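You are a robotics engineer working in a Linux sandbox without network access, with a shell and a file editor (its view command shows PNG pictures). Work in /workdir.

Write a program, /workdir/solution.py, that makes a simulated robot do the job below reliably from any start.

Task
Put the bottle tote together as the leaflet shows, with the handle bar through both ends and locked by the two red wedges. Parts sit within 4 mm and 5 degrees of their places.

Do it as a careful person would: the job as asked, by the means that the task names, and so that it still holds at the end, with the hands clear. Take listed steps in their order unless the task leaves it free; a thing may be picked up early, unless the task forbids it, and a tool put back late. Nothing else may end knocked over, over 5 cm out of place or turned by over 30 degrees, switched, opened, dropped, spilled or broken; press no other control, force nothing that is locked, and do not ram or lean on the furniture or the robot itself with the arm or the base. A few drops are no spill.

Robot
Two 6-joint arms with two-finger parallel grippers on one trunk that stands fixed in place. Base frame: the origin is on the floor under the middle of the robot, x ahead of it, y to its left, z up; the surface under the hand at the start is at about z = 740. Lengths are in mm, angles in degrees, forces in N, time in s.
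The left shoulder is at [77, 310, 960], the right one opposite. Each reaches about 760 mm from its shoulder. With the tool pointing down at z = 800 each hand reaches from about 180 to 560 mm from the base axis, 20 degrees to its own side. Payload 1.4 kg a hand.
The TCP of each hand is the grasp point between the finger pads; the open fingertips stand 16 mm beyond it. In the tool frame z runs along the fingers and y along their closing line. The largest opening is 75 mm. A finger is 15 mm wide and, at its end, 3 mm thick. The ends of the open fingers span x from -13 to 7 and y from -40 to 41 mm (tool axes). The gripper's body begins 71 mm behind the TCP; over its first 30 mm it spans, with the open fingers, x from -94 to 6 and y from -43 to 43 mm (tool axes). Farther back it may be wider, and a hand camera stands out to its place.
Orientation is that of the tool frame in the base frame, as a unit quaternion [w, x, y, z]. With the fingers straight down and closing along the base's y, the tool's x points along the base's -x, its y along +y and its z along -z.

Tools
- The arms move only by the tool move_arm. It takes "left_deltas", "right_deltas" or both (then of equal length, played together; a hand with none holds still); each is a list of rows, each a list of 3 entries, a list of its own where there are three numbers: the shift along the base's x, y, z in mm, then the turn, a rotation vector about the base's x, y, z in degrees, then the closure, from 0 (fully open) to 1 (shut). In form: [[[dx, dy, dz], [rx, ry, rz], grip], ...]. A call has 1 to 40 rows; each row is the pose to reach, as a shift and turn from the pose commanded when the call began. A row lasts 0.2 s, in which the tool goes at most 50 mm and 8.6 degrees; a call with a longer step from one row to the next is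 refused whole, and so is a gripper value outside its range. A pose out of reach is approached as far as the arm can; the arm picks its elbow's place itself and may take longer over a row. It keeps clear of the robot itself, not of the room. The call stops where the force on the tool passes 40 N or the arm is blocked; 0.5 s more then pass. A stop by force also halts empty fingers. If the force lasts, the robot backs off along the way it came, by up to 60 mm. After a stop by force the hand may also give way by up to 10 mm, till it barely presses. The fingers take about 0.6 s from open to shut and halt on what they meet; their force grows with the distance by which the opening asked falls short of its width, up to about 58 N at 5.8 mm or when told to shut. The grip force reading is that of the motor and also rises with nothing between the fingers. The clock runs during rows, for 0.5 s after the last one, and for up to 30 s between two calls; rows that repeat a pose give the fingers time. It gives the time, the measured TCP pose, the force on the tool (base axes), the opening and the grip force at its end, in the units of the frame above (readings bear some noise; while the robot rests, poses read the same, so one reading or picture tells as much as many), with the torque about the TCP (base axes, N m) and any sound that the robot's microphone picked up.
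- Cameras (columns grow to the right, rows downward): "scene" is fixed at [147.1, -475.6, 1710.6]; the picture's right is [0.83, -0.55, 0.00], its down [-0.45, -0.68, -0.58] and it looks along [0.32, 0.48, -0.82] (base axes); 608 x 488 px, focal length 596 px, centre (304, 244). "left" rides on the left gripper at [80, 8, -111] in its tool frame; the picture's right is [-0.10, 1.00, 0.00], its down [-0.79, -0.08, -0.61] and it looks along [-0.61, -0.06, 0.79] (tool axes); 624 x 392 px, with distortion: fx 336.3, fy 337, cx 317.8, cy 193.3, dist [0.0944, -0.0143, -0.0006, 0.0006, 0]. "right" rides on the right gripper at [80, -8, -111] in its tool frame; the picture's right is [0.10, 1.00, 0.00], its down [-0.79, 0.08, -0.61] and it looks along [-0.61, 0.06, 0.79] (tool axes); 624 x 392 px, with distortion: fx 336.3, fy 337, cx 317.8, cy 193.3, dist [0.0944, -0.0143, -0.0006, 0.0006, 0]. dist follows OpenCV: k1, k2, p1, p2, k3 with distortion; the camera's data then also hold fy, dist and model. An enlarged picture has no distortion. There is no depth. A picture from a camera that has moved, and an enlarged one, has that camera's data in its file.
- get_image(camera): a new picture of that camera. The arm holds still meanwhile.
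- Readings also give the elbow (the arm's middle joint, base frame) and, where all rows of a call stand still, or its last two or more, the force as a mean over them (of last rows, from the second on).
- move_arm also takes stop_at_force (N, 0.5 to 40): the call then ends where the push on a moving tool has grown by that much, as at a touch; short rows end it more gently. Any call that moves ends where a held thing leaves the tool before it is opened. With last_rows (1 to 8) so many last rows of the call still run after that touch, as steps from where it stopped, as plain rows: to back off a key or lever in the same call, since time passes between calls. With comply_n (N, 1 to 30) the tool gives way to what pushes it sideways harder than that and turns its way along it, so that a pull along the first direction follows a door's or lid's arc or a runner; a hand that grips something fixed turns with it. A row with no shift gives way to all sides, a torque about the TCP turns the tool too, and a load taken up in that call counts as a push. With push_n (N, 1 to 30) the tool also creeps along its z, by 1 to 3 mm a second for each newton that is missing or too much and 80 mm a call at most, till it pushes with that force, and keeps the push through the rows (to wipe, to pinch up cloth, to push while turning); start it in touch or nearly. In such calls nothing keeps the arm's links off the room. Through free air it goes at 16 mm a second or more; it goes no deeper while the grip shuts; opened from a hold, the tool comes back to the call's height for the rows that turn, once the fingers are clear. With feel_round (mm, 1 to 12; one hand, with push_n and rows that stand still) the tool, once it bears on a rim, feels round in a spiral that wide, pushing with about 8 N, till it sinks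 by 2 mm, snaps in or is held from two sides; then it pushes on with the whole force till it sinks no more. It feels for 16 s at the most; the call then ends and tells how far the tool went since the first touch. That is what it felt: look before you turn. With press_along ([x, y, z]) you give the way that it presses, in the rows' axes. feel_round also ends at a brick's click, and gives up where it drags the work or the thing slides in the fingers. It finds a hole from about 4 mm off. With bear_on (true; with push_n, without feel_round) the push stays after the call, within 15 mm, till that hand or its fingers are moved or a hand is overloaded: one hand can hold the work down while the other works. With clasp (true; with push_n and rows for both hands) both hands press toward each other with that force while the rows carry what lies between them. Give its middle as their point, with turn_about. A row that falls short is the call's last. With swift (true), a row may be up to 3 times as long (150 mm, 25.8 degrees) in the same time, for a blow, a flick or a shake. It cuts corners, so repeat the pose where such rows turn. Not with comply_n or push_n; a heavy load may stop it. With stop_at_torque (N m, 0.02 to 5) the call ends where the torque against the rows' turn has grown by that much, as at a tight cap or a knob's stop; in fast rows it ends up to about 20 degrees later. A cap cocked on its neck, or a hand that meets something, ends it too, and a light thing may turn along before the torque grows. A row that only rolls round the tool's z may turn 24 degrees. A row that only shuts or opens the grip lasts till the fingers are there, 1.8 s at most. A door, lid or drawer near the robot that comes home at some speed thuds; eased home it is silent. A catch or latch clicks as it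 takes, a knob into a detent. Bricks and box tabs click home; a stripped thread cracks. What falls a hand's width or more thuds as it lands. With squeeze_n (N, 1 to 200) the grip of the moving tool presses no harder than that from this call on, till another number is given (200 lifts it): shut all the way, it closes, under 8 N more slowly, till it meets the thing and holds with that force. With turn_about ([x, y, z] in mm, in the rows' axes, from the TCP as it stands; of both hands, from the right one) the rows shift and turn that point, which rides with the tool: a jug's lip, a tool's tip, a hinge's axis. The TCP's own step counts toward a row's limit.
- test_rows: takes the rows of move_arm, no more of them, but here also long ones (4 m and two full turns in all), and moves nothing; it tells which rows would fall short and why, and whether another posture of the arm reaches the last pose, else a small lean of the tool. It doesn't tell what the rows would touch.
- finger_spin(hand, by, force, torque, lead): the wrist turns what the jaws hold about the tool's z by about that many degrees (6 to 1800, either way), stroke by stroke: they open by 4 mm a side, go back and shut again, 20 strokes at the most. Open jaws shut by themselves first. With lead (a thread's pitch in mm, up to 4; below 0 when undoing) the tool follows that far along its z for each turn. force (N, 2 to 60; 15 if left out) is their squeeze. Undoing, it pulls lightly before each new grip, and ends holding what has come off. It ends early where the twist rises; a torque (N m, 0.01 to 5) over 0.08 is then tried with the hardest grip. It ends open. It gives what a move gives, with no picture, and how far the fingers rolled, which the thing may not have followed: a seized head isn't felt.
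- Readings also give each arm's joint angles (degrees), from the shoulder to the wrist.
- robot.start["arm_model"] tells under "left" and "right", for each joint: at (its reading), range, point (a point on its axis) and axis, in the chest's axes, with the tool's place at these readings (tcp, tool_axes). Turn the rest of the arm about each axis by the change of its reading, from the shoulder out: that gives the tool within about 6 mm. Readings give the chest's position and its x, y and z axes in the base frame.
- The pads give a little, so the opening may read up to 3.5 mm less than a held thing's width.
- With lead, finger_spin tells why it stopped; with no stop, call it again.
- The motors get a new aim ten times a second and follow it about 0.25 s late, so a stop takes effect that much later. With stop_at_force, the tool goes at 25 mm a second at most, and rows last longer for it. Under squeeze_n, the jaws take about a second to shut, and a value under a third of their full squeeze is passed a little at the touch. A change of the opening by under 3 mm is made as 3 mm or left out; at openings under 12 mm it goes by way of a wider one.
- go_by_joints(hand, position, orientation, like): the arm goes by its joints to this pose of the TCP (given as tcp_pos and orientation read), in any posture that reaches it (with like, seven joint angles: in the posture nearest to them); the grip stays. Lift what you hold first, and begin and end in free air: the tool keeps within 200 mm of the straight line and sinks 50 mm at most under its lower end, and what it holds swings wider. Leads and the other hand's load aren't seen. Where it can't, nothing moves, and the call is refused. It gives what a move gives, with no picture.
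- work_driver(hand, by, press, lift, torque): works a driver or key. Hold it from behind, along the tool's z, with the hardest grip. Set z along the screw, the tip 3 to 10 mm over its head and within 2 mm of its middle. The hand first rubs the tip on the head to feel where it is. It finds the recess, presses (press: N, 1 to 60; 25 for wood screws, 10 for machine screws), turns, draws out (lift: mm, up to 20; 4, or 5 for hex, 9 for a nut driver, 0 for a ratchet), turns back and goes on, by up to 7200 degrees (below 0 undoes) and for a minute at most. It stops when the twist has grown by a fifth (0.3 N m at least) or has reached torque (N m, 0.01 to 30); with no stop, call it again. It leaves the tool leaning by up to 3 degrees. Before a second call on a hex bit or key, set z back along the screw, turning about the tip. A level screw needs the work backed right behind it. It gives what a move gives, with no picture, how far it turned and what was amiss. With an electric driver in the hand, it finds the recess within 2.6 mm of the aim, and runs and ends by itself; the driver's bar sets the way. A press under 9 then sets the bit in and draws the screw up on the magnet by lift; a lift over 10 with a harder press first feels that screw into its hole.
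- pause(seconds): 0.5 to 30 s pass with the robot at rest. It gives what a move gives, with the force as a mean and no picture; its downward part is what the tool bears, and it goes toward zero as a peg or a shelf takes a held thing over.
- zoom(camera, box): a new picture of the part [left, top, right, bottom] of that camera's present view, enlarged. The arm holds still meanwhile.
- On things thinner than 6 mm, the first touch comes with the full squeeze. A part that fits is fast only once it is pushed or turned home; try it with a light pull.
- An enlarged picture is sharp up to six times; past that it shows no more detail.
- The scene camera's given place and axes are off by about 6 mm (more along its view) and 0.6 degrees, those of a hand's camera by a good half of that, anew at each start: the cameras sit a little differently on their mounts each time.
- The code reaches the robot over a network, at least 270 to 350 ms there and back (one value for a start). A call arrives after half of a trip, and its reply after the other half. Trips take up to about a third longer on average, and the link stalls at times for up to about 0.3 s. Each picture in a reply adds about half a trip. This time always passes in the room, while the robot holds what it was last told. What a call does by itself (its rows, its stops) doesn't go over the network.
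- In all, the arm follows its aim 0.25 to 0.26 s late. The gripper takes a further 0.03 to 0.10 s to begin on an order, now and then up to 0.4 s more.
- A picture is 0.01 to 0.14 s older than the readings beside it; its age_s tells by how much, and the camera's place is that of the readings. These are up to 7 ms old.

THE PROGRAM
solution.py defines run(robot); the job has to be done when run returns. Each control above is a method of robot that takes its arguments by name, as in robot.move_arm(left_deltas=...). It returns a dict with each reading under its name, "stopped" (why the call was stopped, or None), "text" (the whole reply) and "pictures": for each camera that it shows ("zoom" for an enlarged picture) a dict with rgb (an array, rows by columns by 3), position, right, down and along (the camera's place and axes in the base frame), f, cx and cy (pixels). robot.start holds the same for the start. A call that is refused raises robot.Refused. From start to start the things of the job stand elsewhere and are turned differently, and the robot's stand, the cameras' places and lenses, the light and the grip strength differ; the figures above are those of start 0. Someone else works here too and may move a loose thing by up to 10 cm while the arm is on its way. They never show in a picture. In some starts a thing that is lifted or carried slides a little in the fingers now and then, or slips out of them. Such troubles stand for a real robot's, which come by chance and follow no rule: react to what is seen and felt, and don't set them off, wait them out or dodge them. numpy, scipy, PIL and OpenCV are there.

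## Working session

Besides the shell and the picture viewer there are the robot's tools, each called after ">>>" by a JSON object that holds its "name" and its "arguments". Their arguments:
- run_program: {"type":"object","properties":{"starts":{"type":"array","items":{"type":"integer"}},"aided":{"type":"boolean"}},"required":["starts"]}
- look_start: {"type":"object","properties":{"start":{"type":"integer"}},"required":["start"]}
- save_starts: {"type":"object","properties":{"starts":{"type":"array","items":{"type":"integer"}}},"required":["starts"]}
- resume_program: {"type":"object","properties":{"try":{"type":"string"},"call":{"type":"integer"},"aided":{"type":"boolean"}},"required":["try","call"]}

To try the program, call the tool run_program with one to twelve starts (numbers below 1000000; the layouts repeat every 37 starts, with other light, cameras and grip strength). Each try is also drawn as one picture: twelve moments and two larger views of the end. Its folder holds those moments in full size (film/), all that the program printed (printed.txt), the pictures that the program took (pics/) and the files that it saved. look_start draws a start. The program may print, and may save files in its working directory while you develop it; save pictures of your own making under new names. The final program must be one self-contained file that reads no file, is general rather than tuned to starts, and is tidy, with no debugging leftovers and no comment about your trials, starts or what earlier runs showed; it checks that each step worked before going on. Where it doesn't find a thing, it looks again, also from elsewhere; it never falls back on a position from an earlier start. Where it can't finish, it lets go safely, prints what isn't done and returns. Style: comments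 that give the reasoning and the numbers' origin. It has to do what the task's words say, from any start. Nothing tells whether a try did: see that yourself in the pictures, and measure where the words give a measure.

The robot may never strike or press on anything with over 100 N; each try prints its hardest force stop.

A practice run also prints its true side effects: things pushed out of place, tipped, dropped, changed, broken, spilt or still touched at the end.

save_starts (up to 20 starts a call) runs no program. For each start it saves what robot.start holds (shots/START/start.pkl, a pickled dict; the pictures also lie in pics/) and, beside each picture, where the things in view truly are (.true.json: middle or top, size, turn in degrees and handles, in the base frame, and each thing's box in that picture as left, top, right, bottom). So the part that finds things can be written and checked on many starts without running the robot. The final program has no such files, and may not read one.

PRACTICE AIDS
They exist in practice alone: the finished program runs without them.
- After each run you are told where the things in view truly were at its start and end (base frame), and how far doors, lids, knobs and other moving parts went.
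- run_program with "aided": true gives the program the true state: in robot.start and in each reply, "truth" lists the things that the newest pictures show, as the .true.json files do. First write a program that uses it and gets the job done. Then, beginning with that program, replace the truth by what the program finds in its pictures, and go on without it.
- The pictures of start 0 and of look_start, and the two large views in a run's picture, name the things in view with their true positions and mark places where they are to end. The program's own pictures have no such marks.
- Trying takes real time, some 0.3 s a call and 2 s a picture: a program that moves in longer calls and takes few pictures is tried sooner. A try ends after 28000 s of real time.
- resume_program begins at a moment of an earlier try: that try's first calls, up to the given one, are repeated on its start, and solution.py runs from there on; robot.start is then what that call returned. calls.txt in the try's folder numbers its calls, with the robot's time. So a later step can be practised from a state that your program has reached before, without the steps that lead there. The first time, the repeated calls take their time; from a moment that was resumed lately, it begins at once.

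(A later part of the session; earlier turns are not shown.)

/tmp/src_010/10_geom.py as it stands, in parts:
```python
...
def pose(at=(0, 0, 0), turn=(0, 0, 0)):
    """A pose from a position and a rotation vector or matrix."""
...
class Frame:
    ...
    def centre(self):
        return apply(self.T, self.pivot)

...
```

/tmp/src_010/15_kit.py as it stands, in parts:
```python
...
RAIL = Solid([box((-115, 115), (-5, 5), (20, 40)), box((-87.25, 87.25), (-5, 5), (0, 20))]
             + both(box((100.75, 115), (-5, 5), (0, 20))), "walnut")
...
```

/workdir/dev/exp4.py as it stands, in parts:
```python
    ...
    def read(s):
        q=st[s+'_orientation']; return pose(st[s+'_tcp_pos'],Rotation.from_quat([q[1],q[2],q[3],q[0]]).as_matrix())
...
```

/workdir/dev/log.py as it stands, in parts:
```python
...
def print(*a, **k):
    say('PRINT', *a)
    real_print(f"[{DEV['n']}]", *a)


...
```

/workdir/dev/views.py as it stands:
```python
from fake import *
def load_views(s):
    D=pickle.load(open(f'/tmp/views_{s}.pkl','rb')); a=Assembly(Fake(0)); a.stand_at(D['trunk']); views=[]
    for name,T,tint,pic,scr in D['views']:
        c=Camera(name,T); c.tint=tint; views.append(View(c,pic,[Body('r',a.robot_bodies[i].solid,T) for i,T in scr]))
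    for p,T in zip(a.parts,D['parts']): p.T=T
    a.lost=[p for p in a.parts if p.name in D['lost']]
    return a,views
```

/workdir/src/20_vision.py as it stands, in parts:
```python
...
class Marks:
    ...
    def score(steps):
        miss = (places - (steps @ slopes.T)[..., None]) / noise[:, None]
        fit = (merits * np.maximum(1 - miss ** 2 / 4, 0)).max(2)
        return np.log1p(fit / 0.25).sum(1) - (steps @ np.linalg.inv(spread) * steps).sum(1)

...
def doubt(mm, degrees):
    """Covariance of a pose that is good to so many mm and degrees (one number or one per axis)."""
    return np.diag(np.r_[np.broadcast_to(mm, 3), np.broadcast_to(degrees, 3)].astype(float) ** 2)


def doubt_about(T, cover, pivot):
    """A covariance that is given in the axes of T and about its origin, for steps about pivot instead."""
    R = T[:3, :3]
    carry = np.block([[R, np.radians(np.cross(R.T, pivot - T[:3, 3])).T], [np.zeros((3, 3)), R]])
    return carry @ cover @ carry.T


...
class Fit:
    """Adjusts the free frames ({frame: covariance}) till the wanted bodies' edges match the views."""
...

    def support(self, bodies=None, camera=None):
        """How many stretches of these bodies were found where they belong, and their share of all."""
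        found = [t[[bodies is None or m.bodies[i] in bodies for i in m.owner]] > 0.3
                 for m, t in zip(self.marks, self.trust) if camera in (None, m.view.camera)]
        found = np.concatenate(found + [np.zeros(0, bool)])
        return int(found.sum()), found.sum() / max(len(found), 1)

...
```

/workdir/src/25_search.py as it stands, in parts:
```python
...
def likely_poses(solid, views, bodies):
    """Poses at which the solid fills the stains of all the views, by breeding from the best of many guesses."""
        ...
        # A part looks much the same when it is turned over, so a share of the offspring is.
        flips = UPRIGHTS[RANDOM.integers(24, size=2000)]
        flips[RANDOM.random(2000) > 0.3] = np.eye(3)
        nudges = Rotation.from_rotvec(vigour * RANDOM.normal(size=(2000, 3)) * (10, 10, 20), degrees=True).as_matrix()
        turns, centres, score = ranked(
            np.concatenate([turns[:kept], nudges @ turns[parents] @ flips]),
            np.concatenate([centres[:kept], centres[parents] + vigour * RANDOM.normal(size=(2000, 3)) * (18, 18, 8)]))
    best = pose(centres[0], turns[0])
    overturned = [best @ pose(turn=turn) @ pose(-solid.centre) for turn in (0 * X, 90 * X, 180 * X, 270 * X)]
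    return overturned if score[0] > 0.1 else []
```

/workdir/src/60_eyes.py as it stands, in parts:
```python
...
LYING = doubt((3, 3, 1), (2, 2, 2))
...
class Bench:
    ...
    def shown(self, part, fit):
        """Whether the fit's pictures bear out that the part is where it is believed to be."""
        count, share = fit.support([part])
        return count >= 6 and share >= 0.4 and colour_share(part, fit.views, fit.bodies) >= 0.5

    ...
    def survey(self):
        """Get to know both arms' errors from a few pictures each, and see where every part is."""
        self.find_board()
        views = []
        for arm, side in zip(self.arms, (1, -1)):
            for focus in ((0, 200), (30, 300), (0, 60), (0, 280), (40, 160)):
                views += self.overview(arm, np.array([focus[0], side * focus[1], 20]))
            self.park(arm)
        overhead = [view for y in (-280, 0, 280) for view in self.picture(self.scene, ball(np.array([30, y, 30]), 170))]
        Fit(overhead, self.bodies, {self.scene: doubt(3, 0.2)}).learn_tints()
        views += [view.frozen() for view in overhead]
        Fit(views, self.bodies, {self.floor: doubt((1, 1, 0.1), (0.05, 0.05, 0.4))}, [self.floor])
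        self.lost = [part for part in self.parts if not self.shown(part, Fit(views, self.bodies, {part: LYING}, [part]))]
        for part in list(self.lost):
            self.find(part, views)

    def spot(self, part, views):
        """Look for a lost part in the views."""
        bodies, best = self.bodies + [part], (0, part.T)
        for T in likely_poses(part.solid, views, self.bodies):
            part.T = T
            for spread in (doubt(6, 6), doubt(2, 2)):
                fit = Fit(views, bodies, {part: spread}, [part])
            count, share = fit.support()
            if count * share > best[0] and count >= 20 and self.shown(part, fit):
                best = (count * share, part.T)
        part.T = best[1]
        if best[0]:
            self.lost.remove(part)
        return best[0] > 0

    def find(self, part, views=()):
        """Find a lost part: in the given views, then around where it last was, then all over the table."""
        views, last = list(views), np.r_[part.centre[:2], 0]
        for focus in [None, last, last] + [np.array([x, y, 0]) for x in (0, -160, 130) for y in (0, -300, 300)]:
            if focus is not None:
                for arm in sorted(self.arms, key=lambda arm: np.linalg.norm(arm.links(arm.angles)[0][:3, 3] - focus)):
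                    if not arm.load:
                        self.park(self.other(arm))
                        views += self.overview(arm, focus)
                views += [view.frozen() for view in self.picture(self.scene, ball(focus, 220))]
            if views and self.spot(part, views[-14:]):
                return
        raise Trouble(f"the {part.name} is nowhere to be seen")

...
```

View /tmp/a.png

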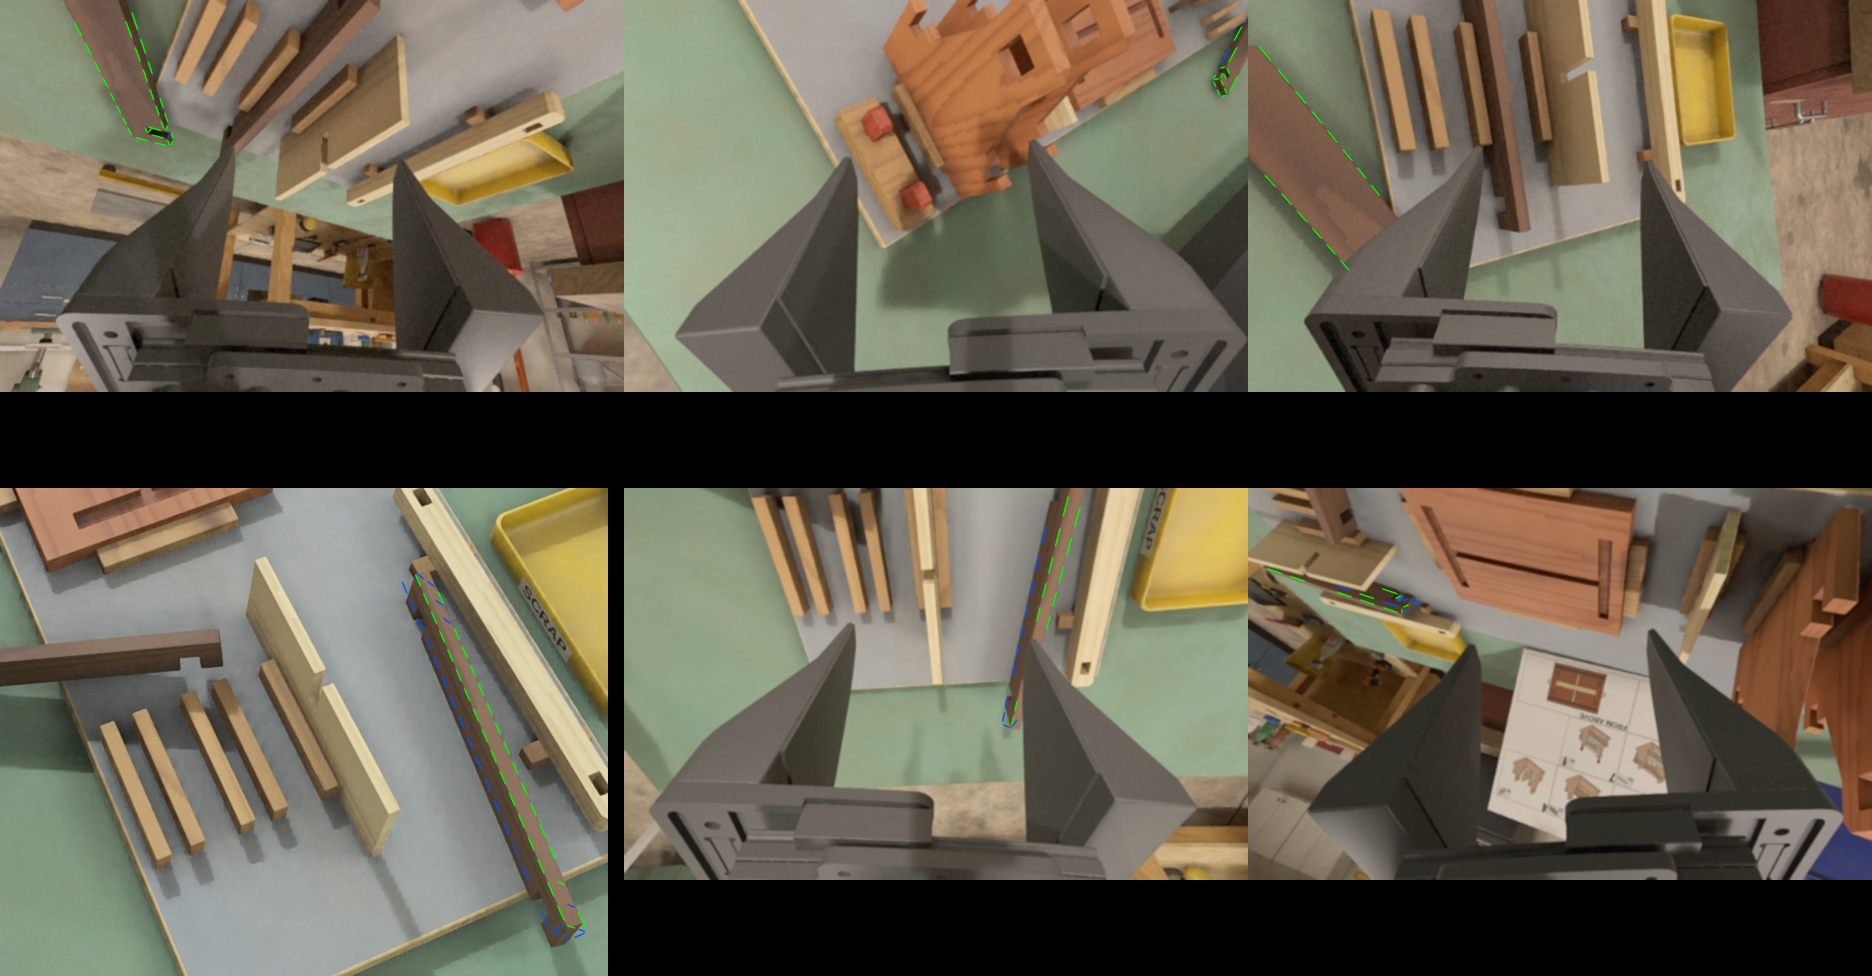

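```bash
cd /workdir && python3 - <<'EOF'
p='src/25_search.py'; s=open(p).read()
s=s.replace("""    overturned = [best @ pose(turn=turn) @ pose(-solid.centre) for turn in (0 * X, 90 * X, 180 * X, 270 * X)]
    return overturned if score[0] > 0.1 else []
""","""    # Colour tells little about how a slim part is rolled, or which way up it is.
    rolled = [best @ pose(turn=roll * X) @ pose(-solid.centre) for roll in (0, 180, 30, 210, -30, 150, 90, 270, 60, 240, -60, 120)]
    return rolled if score[0] > 0.1 else []
""")
open(p,'w').write(s)
p='src/60_eyes.py'; s=open(p).read()
old=s[s.index("    def spot(self, part, views):"):s.index("    def find(self, part")]
new='''    def spot(self, part, views):
        """Look for a lost part in the views.  At its true pose some 90 % of its edges are found."""
        bodies, best = self.bodies + [part], (0, part.T)
        for tried, T in enumerate(likely_poses(part.solid, views, self.bodies)):
            part.T = T
            for mm, roll in ((7, 12), (5, 5), (2, 2)):
                spread = doubt_about(pose(turn=part.T[:3, :3]), doubt((2 * mm, mm, mm), (roll, mm / 2, mm / 2)), np.zeros(3))
                fit = Fit(views, bodies, {part: spread}, [part])
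            count, share = fit.support()
            if share > max(best[0], 0.66) and count >= 10 + part.solid.radius / 6 and self.shown(part, fit):
                best = (share, part.T)
            if best[0] > 0.85 and tried % 2:
                break
        part.T = best[1]
        if best[0]:
            self.lost.remove(part)
        return best[0] > 0

'''
s=s.replace(old,new)
s=s.replace("""        self.lost = [part for part in self.parts if not self.shown(part, Fit(views, self.bodies, {part: LYING}, [part]))]
""","""        # A part that no view can show is taken to be in its holder; it is looked at before it is touched.
        fits = [Fit(views, self.bodies, {part: LYING}, [part]) for part in self.parts]
        self.lost = [part for part, fit in zip(self.parts, fits) if fit.sought() >= 16 and not self.shown(part, fit)]
""")
open(p,'w').write(s)
p='src/20_vision.py'; s=open(p).read()
s=s.replace("""    def support(self, bodies=None, camera=None):""","""    def sought(self):
        return sum(len(marks.owner) for marks in self.marks)

    def support(self, bodies=None, camera=None):""")
open(p,'w').write(s)
EOF
cat > dev/t20.py <<'EOF'
from views import *
for s in map(int,sys.argv[1:]):
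  for rep in range(3):
    a,views=load_views(s)
    for part in list(a.lost):
        if part.solid is RAIL:
            t=time.time(); ok=a.spot(part,views); print(s,part.name,ok,part.centre.round(1),np.degrees(np.arccos(part.T[2,2])).round(),Fit(views,a.bodies,{part:doubt(.1,.1)},[part],search=False).support(),round(time.time()-t))
EOF
export OMP_NUM_THREADS=1 OPENBLAS_NUM_THREADS=1; (python3 dev/t20.py 2 11 3 >/tmp/a.txt & python3 dev/t20.py 1 15 18 > /tmp/b.txt; wait); cat /tmp/a.txt /tmp/b.txt
```

```text
2 rail 1 True [-136.2 -345.     0.5] 99.0 (52, np.float64(0.8813559322033898)) 5
2 rail 1 True [-136.2 -345.     0.5] 99.0 (52, np.float64(0.8813559322033898)) 5
2 rail 1 True [-136.2 -345.     0.5] 99.0 (52, np.float64(0.8813559322033898)) 5
11 rail 1 True [-114.5 -183.1   18.9] 8.0 (140, np.float64(0.9929078014184397)) 5
11 rail 2 True [ 119.3 -339.3   19.8] 1.0 (151, np.float64(0.9741935483870968)) 6
11 rail 1 True [-114.5 -183.1   19. ] 8.0 (139, np.float64(0.9928571428571429)) 5
11 rail 2 True [ 119.3 -339.3   19.8] 1.0 (151, np.float64(0.9741935483870968)) 7
11 rail 1 True [-114.5 -183.1   18.9] 8.0 (140, np.float64(0.9929078014184397)) 5
11 rail 2 True [ 119.3 -339.3   19.8] 1.0 (151, np.float64(0.9741935483870968)) 6
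3 rail 2 True [  96.5 -271.7   19.6] 1.0 (143, np.float64(0.9727891156462585)) 6
3 rail 2 True [  96.5 -271.7   19.6] 1.0 (143, np.float64(0.9727891156462585)) 6
3 rail 2 True [  96.5 -271.7   19.6] 1.0 (143, np.float64(0.9727891156462585)) 6
1 rail 1 True [-138.3 -306.8   -9.8] 89.0 (116, np.float64(0.8467153284671532)) 7
1 rail 1 True [-138.3 -306.7   -9.7] 89.0 (122, np.float64(0.8905109489051095)) 7
1 rail 1 True [-138.3 -306.7   -9.7] 89.0 (121, np.float64(0.8832116788321168)) 5
15 rail 1 True [   9.9 -147.9   20.3] 1.0 (158, np.float64(0.9294117647058824)) 5
15 rail 2 True [  91.4 -305.2   19.5] 1.0 (143, np.float64(0.9862068965517241)) 5
15 rail 1 True [   9.9 -147.9   20.3] 1.0 (158, np.float64(0.9294117647058824)) 5
15 rail 2 True [  91.4 -305.2   19.5] 1.0 (143, np.float64(0.9862068965517241)) 5
15 rail 1 True [   9.9 -147.9   20.3] 1.0 (158, np.float64(0.9294117647058824)) 5
15 rail 2 True [  91.4 -305.2   19.5] 1.0 (143, np.float64(0.9862068965517241)) 6
18 rail 1 True [-104.1 -316.1   19.9] 0.0 (117, np.float64(0.9435483870967742)) 6
18 rail 1 True [-104.1 -316.1   19.9] 0.0 (117, np.float64(0.9435483870967742)) 6
18 rail 1 True [-104.1 -316.1   19.9] 0.0 (117, np.float64(0.9435483870967742)) 6
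```

```bash
cd /workdir && ls -la . src dev runs && wc -l src/*.py && cat dev/build.sh
```

```text
.:
total 140
drwxr-xr-x  9 agent agent   4096 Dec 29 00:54 .
drwxr-xr-x 22 root  root    4096 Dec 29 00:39 ..
drwxr-xr-x  2 agent agent   4096 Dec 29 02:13 __pycache__
drwxr-xr-x  2 agent agent   4096 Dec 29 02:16 dev
drwxr-xr-x  2 agent agent   4096 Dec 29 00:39 pics
drwxr-xr-x 27 agent agent   4096 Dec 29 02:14 runs
drwxr-xr-x 22 agent agent   4096 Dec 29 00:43 shots
-rw-r--r--  1 agent agent 106390 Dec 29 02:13 solution.py
drwxr-xr-x  2 agent agent   4096 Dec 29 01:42 src
drwxr-xr-x  3 agent agent   4096 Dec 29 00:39 start0

dev:
total 343752
drwxr-xr-x 2 agent agent      4096 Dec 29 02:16 .
drwxr-xr-x 9 agent agent      4096 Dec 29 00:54 ..
-rwxr-xr-x 1 agent agent       130 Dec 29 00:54 build.sh
-rw-r--r-- 1 agent agent  85488276 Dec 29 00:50 calib0.pkl
-rw-r--r-- 1 agent agent      3310 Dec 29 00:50 calib0.py
-rw-r--r-- 1 agent agent      1094 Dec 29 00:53 calib1.pkl
-rw-r--r-- 1 agent agent      2735 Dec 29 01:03 dims.py
-rw-r--r-- 1 agent agent       906 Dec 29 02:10 draw.py
-rw-r--r-- 1 agent agent      2573 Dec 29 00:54 exp1.py
-rw-r--r-- 1 agent agent      2760 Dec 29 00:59 exp2.py
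-rw-r--r-- 1 agent agent      1918 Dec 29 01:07 exp3.py
-rw-r--r-- 1 agent agent      1875 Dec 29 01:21 exp4.py
-rw-r--r-- 1 agent agent      2756 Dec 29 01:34 fake.py
-rw-r--r-- 1 agent agent 266335599 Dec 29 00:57 hand1.pkl
-rw-r--r-- 1 agent agent      1532 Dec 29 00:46 kin.py
-rw-r--r-- 1 agent agent       372 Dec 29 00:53 lib.py
-rw-r--r-- 1 agent agent      6235 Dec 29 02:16 log.py
-rw-r--r-- 1 agent agent       718 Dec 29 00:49 mont.py
-rw-r--r-- 1 agent agent      1509 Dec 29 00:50 rectify.py
-rw-r--r-- 1 agent agent      1291 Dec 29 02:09 replay.py
-rw-r--r-- 1 agent agent       131 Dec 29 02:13 survey_only.py
-rw-r--r-- 1 agent agent      1498 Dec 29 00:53 t1.py
-rw-r--r-- 1 agent agent       911 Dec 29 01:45 t10.py
-rw-r--r-- 1 agent agent      1196 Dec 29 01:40 t11.py
-rw-r--r-- 1 agent agent      2080 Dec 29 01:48 t12.py
-rw-r--r-- 1 agent agent       400 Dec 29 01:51 t13.py
-rw-r--r-- 1 agent agent       518 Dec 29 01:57 t14.py
-rw-r--r-- 1 agent agent       870 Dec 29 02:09 t15.py
-rw-r--r-- 1 agent agent      1023 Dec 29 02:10 t16.py
-rw-r--r-- 1 agent agent       616 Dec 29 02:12 t17.py
-rw-r--r-- 1 agent agent      1573 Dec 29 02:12 t18.py
-rw-r--r-- 1 agent agent       544 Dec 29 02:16 t19.py
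-rw-r--r-- 1 agent agent      1404 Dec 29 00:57 t2.py
-rw-r--r-- 1 agent agent       389 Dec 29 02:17 t20.py
-rw-r--r-- 1 agent agent      1640 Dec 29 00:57 t3.py
-rw-r--r-- 1 agent agent      2053 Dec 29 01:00 t4.py
-rw-r--r-- 1 agent agent       331 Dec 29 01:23 t5.py
-rw-r--r-- 1 agent agent      1159 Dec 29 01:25 t6.py
-rw-r--r-- 1 agent agent      1319 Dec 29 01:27 t7.py
-rw-r--r-- 1 agent agent      2032 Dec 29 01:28 t8.py
-rw-r--r-- 1 agent agent       358 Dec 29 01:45 t9.py
-rw-r--r-- 1 agent agent       426 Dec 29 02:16 views.py

runs:
total 108
drwxr-xr-x 27 agent agent 4096 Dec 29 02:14 .
drwxr-xr-x  9 agent agent 4096 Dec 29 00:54 ..
drwxr-xr-x  4 agent agent 4096 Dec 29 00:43 002_start0
drwxr-xr-x  4 agent agent 4096 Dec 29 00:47 003_start0
drwxr-xr-x  4 agent agent 4096 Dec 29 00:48 004_start0
drwxr-xr-x  4 agent agent 4096 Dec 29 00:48 004_start1
drwxr-xr-x  4 agent agent 4096 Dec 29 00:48 004_start17
drwxr-xr-x  4 agent agent 4096 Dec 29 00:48 004_start3
drwxr-xr-x  4 agent agent 4096 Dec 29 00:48 004_start5
drwxr-xr-x  4 agent agent 4096 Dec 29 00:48 004_start7
drwxr-xr-x  4 agent agent 4096 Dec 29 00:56 005_start0
drwxr-xr-x  4 agent agent 4096 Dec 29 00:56 005_start16
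drwxr-xr-x  4 agent agent 4096 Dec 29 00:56 005_start5
drwxr-xr-x  4 agent agent 4096 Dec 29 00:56 005_start7
drwxr-xr-x  4 agent agent 4096 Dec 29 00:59 006_start1
drwxr-xr-x  4 agent agent 4096 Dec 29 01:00 007_start1
drwxr-xr-x  4 agent agent 4096 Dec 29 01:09 008_start0
drwxr-xr-x  4 agent agent 4096 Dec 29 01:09 008_start5
drwxr-xr-x  4 agent agent 4096 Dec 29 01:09 008_start7
drwxr-xr-x  4 agent agent 4096 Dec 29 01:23 009_start0
drwxr-xr-x  4 agent agent 4096 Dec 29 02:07 010_start0
drwxr-xr-x  4 agent agent 4096 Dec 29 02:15 011_start1
drwxr-xr-x  4 agent agent 4096 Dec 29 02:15 011_start11
drwxr-xr-x  4 agent agent 4096 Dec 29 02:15 011_start15
drwxr-xr-x  4 agent agent 4096 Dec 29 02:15 011_start18
drwxr-xr-x  4 agent agent 4096 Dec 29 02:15 011_start2
drwxr-xr-x  4 agent agent 4096 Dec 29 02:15 011_start3

src:
total 128
drwxr-xr-x 2 agent agent  4096 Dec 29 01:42 .
drwxr-xr-x 9 agent agent  4096 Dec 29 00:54 ..
-rw-r--r-- 1 agent agent 10288 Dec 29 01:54 10_geom.py
-rw-r--r-- 1 agent agent  3484 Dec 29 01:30 15_kit.py
-rw-r--r-- 1 agent agent 16786 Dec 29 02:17 20_vision.py
-rw-r--r-- 1 agent agent  6426 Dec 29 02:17 25_search.py
-rw-r--r-- 1 agent agent  4165 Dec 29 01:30 30_kin.py
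-rw-r--r-- 1 agent agent  7777 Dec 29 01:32 40_arm.py
-rw-r--r-- 1 agent agent  5263 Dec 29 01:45 45_jobs.py
-rw-r--r-- 1 agent agent 18194 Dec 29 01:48 50_plan.py
-rw-r--r-- 1 agent agent 13063 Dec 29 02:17 60_eyes.py
-rw-r--r-- 1 agent agent 15439 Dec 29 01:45 70_work.py
   238 src/10_geom.py
    55 src/15_kit.py
   308 src/20_vision.py
   112 src/25_search.py
    74 src/30_kin.py
   158 src/40_arm.py
   104 src/45_jobs.py
   355 src/50_plan.py
   245 src/60_eyes.py
   309 src/70_work.py
  1958 total
#!/bin/bash
# usage: build.sh extra files...
cd /workdir; cat src/[0-8]*.py "$@" > solution.py; python3 -m py_compile solution.py
```

```bash
cd /workdir && cat src/0*.py src/10_geom.py src/15_kit.py
```

```text
import copy
from contextlib import contextmanager
from functools import cached_property

import cv2
import numpy as np
from scipy.linalg import block_diag
from scipy.sparse.csgraph import dijkstra
from scipy.spatial import ConvexHull
from scipy.spatial.transform import Rotation

# ---------------------------------------------------------------------------
# Poses and solids.  Lengths in mm, angles in degrees, poses as 4 x 4 matrices.
# ---------------------------------------------------------------------------

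X, Y, Z = np.eye(3)
RANDOM = np.random.default_rng(0)


def unit(v):
    return v / np.maximum(np.linalg.norm(v, axis=-1, keepdims=True), 1e-12)


def pose(at=(0, 0, 0), turn=(0, 0, 0)):
    """A pose from a position and a rotation vector or matrix."""
    T = np.eye(4)
    turn = np.asarray(turn, float)
    T[:3, :3] = turn if turn.ndim == 2 else Rotation.from_rotvec(turn, degrees=True).as_matrix()
    T[:3, 3] = at
    return T


def inv(T):
    return pose(-T[:3, 3] @ T[:3, :3], T[:3, :3].T)


def apply(T, points):
    return np.asarray(points, float) @ T[:3, :3].T + T[:3, 3]


def turn_of(T):
    return Rotation.from_matrix(T[:3, :3]).as_rotvec(degrees=True)


def moved(T, step, pivot=None):
    """T shifted by step[:3] and turned by step[3:] about pivot (its own origin by default)."""
    pivot = T[:3, 3] if pivot is None else np.asarray(pivot, float)
    return pose(pivot + step[:3], step[3:]) @ pose(-pivot) @ T


def shifted(T, by):
    return pose(by) @ T


def step_between(A, B, pivot=None):
    """The step for which moved(A, step, pivot) is B."""
    pivot = A[:3, 3] if pivot is None else np.asarray(pivot, float)
    D = B @ inv(A)
    return np.r_[apply(D, pivot) - pivot, turn_of(D)]


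def between(A, B, count):
    """count evenly spaced poses on the straight way from A to B, B being the last."""
    step = step_between(A, B)
    return [moved(A, step * (k + 1) / count) for k in range(count)]


def box(xs, ys, zs):
    return np.array([(x, y, z) for x in xs for y in ys for z in zs], float)


def slab(outline, thickness):
    """A convex outline in the x-z plane, made into a plate."""
    return np.array([(x, y, z) for x, z in outline for y in (-thickness / 2, thickness / 2)], float)


def both(*pieces, flip=(-1, 1, 1)):
    """The pieces and their mirror images."""
    return list(pieces) + [piece * flip for piece in pieces]


class Solid:
    """A union of convex pieces, each given by its corners, all of one material."""

    def __init__(self, pieces, material, outlined=True):
        self.pieces, self.material = pieces, material
        self.corners = np.vstack(pieces)
        self.centre = (self.corners.min(0) + self.corners.max(0)) / 2
        self.size = np.ptp(self.corners, axis=0)
        self.radius = np.linalg.norm(self.corners - self.centre, axis=1).max()
        faces = [np.unique(ConvexHull(piece).equations.round(6), axis=0) for piece in pieces]
        # Distances are reckoned from planes; those of a box around each piece keep them fair beyond sharp edges.
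        boxes = [np.c_[np.r_[np.eye(3), -np.eye(3)], np.r_[-piece.max(0), piece.min(0)]].round(6) for piece in pieces]
        planes = [np.unique(np.vstack(pair) + 0.0, axis=0) for pair in zip(faces, boxes)]
        most = max(map(len, planes))
        self.planes = np.array([np.vstack([p] + [p[:1]] * (most - len(p))) for p in planes])
        lines = [line for piece, f in zip(pieces, faces) for line in self._hull_edges(piece, f)]
        self.skin = np.unique(np.vstack([np.linspace(a, b, 2 + int(np.linalg.norm(b - a) / 9))
                                         for a, b in lines]).round(1), axis=0)
        filling = self.centre + self.size * (RANDOM.random((3000, 3)) - 0.5)
        self.filling = filling[self.distance(filling) < -0.5]
        edges = [run for line in lines for run in self._creases(*line)] if outlined else []
        self.edges = np.unique(np.reshape(edges, (-1, 2, 3)).round(2), axis=0)

    @staticmethod
    def _hull_edges(piece, faces):
        on = np.abs(piece @ faces[:, :3].T + faces[:, 3]) < 0.01
        piece, on = piece[on.sum(1) >= 3], on[on.sum(1) >= 3]
        return [sorted((piece[i], piece[j]), key=tuple) for i in range(len(piece)) for j in range(i)
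                if (on[i] & on[j]).sum() >= 2 and np.abs(piece[i] - piece[j]).max() > 0.01]

    def _creases(self, a, b):
        """The stretches of a piece's edge that are edges of the whole solid, not seams in a face."""
        along = unit(b - a)
        u = unit(np.cross(along, (0.3, 0.5, 0.8)))
        angles = np.arange(24)[:, None] * np.pi / 12
        ring = 0.1 * (np.cos(angles) * u + np.sin(angles) * np.cross(along, u))
        stops = np.linspace(a, b, 2 + min(int(np.linalg.norm(b - a) * 2), 230))
        inside = self.distance(((stops[1:] + stops[:-1]) / 2)[:, None] + ring) < 1e-4
        sharp = ~np.isin(inside.sum(1), (12, 24))
        bounds = np.flatnonzero(np.diff(np.r_[0, sharp, 0])).reshape(-1, 2)
        return [stops[run] for run in bounds if np.linalg.norm(np.diff(stops[run], axis=0)) > 2]

    def distance(self, points):
        """How far points lie outside (at the least); negative inside."""
        heights = self.planes[..., :3] @ points.reshape(-1, 3).T + self.planes[..., 3:]
        return heights.max(1).min(0).reshape(points.shape[:-1])

    def hit(self, origin, rays):
        """For each ray, the multiple of it at which it enters the solid, and the normal there."""
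        normals = self.planes[..., :3]
        slope = (rays @ normals.reshape(-1, 3).T).reshape(len(rays), *normals.shape[:2]) + 1e-12
        reach = -(normals @ origin + self.planes[..., 3]) / slope
        entries = np.where(slope < 0, reach, -np.inf)
        enter, leave = entries.max(2), np.where(slope > 0, reach, np.inf).min(2)
        enter[(enter >= leave) | (enter <= 0)] = np.inf
        each, piece = np.arange(len(rays)), enter.argmin(1)
        return enter[each, piece], normals[piece, entries[each, piece].argmax(1)]


class Frame:
    """A pose in the world that may ride on another frame, as a held part rides on a hand."""

    def __init__(self, T=np.eye(4), parent=None, pivot=(0, 0, 0)):
        self.parent, self.local, self.pivot = parent, T, np.asarray(pivot, float)

    @property
    def T(self):
        return self.local if self.parent is None else self.parent.T @ self.local

    @T.setter
    def T(self, T):
        self.local = T if self.parent is None else inv(self.parent.T) @ T

    @property
    def centre(self):
        return apply(self.T, self.pivot)

    def ride_on(self, parent):
        T = self.T
        self.parent = parent
        self.T = T

    def rides_on(self, other):
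        return self is other or (self.parent is not None and self.parent.rides_on(other))


class Body(Frame):
    """A solid somewhere in the world."""

    def __init__(self, name, solid, T=np.eye(4), parent=None):
        super().__init__(T, parent, solid.centre)
        self.name, self.solid = name, solid


def cast(origin, rays, bodies):
    """What each ray meets first: depth, index of the body (-1: none) and normal."""
    depth, which, normal = np.full(len(rays), np.inf), np.full(len(rays), -1), np.zeros((len(rays), 3))
    directions = unit(rays)
    for index, body in enumerate(bodies):
        T = body.T
        to_body = apply(T, body.solid.centre) - origin
        near = np.flatnonzero(to_body @ to_body - (directions @ to_body) ** 2 < body.solid.radius ** 2)
        if len(near):
            reach, facing = body.solid.hit((origin - T[:3, 3]) @ T[:3, :3], rays[near] @ T[:3, :3])
            first = reach < depth[near]
            near = near[first]
            depth[near], which[near], normal[near] = reach[first], index, facing[first] @ T[:3, :3].T
    return depth, which, normal


class Obstacles:
    """Solids at fixed poses, laid out for quick tests of how far other solids stay from them."""

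    def __init__(self, placed):
        self.placed = placed
        most = max(solid.planes.shape[1] for solid, _ in placed)
        self.planes = np.concatenate([np.pad(solid.planes, ((0, 0), (0, most - solid.planes.shape[1]), (0, 0)), "edge")
                                      @ inv(T) for solid, T in placed])
        pieces = [apply(T, piece) for solid, T in placed for piece in solid.pieces]
        self.low, self.high = np.array([p.min(0) for p in pieces]), np.array([p.max(0) for p in pieces])
        self.skin = np.vstack([apply(T, solid.skin) for solid, T in placed]).T.copy()

    def gap(self, placed, enough):
        """The least distance of the placed solids from these, counted no farther than enough."""
        least = enough
        for solid, T in placed:
            corners = apply(T, solid.corners)
            low, high = corners.min(0) - least, corners.max(0) + least
            planes = self.planes[((self.low < high) & (self.high > low)).all(1)]
            if len(planes):
                planes = planes @ T
                least = min(least, (planes[..., :3] @ solid.skin.T + planes[..., 3:]).max(1).min())
                near = self.skin[:, ((self.skin > low[:, None]) & (self.skin < high[:, None])).all(0)]
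                if near.size:
                    least = min(least, solid.distance((near.T - T[:3, 3]) @ T[:3, :3]).min())
            if least < -3:
                break
        return least

    CELL, CORNER, CELLS = 3, np.array([-330, -600, -18]), np.array([250, 400, 100])  # a grid over the table

    @cached_property
    def _grid(self):
        grid = np.zeros(self.CELLS, bool)
        for planes, low, high in zip(self.planes, self.low, self.high):
            low, high = (np.clip(np.ceil((end - self.CORNER) / self.CELL), 0, self.CELLS).astype(int) for end in (low, high))
            cells = tuple(map(slice, low, high))
            x, y, z = (start + self.CELL * index for start, index in zip(self.CORNER, np.ogrid[cells]))
            grid[cells] |= np.all([a * x + b * y + c * z + d < 0 for a, b, c, d in planes], axis=0)
        return grid

    def contain(self, points):
        """A rough test for a great many points at once."""
        cells = np.clip(np.round((points - self.CORNER) / self.CELL), 0, self.CELLS - 1).astype(int)
        return self._grid[cells[..., 0], cells[..., 1], cells[..., 2]]


# ---------------------------------------------------------------------------
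# The kit, measured in enlarged pictures.  A part's x runs along it, its y
# through its thickness, and its origin is the middle of its lower edge.  The
# world's origin is on the board under the middle of the tote's floor, with
# axes like the robot's.  Every joint has 1.5 mm of play.
# ---------------------------------------------------------------------------

END = Solid([box((-55, 55), (-6, 6), (0, 8)), box((-85, 85), (-6, 6), (8, 68)),
             box((-62.25, 62.25), (-6, 6), (68, 88)), slab([(-50, 88), (50, 88), (28, 150), (-28, 150)], 12),
             slab([(-28, 174), (28, 174), (28, 179), (20, 187), (-20, 187), (-28, 179)], 12)]
            + both(box((73.75, 85), (-6, 6), (68, 88)), box((11, 28), (-6, 6), (150, 174))), "cherry")
LONG = Solid([box((-87, 87), (-4, 4), (0, 41))] + both(box((4.75, 87), (-4, 4), (41, 76))), "pine")
SHORT = Solid([box((-61.5, 61.5), (-4, 4), (34, 68))] + both(box((4.75, 61.5), (-4, 4), (0, 34))), "pine")
RAIL = Solid([box((-115, 115), (-5, 5), (20, 40)), box((-87.25, 87.25), (-5, 5), (0, 20))]
             + both(box((100.75, 115), (-5, 5), (0, 20))), "walnut")
BAR = Solid([box((-100, 100), (-10, 10), (0, 22))]
            + both(np.vstack([box((113.5, 125), (-10, 10), (0, 22)), box((128,), (-7, 7), (3, 19))]),
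                   *both(box((100, 113.5), (4.25, 10), (0, 22)), flip=(1, -1, 1))), "pine")
WEDGE = Solid([slab([(-11, 30), (11, 30), (11, 60), (7, 64), (-7, 64), (-11, 60)], 12),
               box((-3.5, 3.5), (-6, 6), (0, 30))], "red")

FLOOR = Solid([box((-85, 85), (-115, 115), (0, 10))]
              + both(box((-55.75, 55.75), (100.75, 115), (10, 18)), flip=(1, -1, 1))
              + both(box((55.75, 85), (-115, 115), (10, 18)), box((4.75, 55.75), (-87.25, 87.25), (10, 18))), "cherry")
BOARD = Solid([box((-105, 195), (-420, 420), (-15, 0))], "board")
TABLE = Solid([box((-330, 430), (-600, 600), (-45, -15))], "table", outlined=False)
# The leaflet's stand and the scrap pan behind the board, drawn large enough to hold them wherever they stand.
PROPS = Solid([np.vstack([box((220, 400), (-135, 355), (-15,)), box((355, 400), (-135, 355), (265,))]),
               box((210, 320), (-345, -195), (-15, 16))], None, outlined=False)

ALONG_Y = (0, 0, -90)
STORED = {"far end": (END, pose((-15, 255, 0))), "near end": (END, pose((-15, 320, 0))),
          "long divider": (LONG, pose((30, -280, 0), ALONG_Y)), "short divider": (SHORT, pose((-25, 190, 0))),
          "rail 1": (RAIL, pose((-80, -280, 0), ALONG_Y)), "rail 2": (RAIL, pose((-25, -280, 0), ALONG_Y)),
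          "bar": (BAR, pose((165, -280, 12), ALONG_Y)),
          "wedge 1": (WEDGE, pose((-70, 385, 3))), "wedge 2": (WEDGE, pose((0, 385, 3)))}


def holder(name):
    """The two strips between which a plate stands."""
    solid, T = STORED[name]
    inner = solid.size[1] / 2 + 1
    return [apply(T, strip) for strip in both(box((-45, 45), (inner, inner + 10), (0, 18)), flip=(1, -1, 1))]


HOLDERS = Solid([strip for name in list(STORED)[:6] for strip in holder(name)]
                + both(box((86, 101), (-60, 60), (0, 12))) + both(box((-50, 50), (116, 131), (0, 12)), flip=(1, -1, 1))
                + [box((143, 187), (y - 6, y + 6), (0, 12)) for y in (-210, -350)]
                + [box((-95, 25), (367, 403), (0, 33))], "oak")



THINNEST = 3.5  # the dividers are 8 mm thick and the opening may read 3.5 mm less: below this the hand is empty

cat: 'src/0*.py': No such file or directory
```

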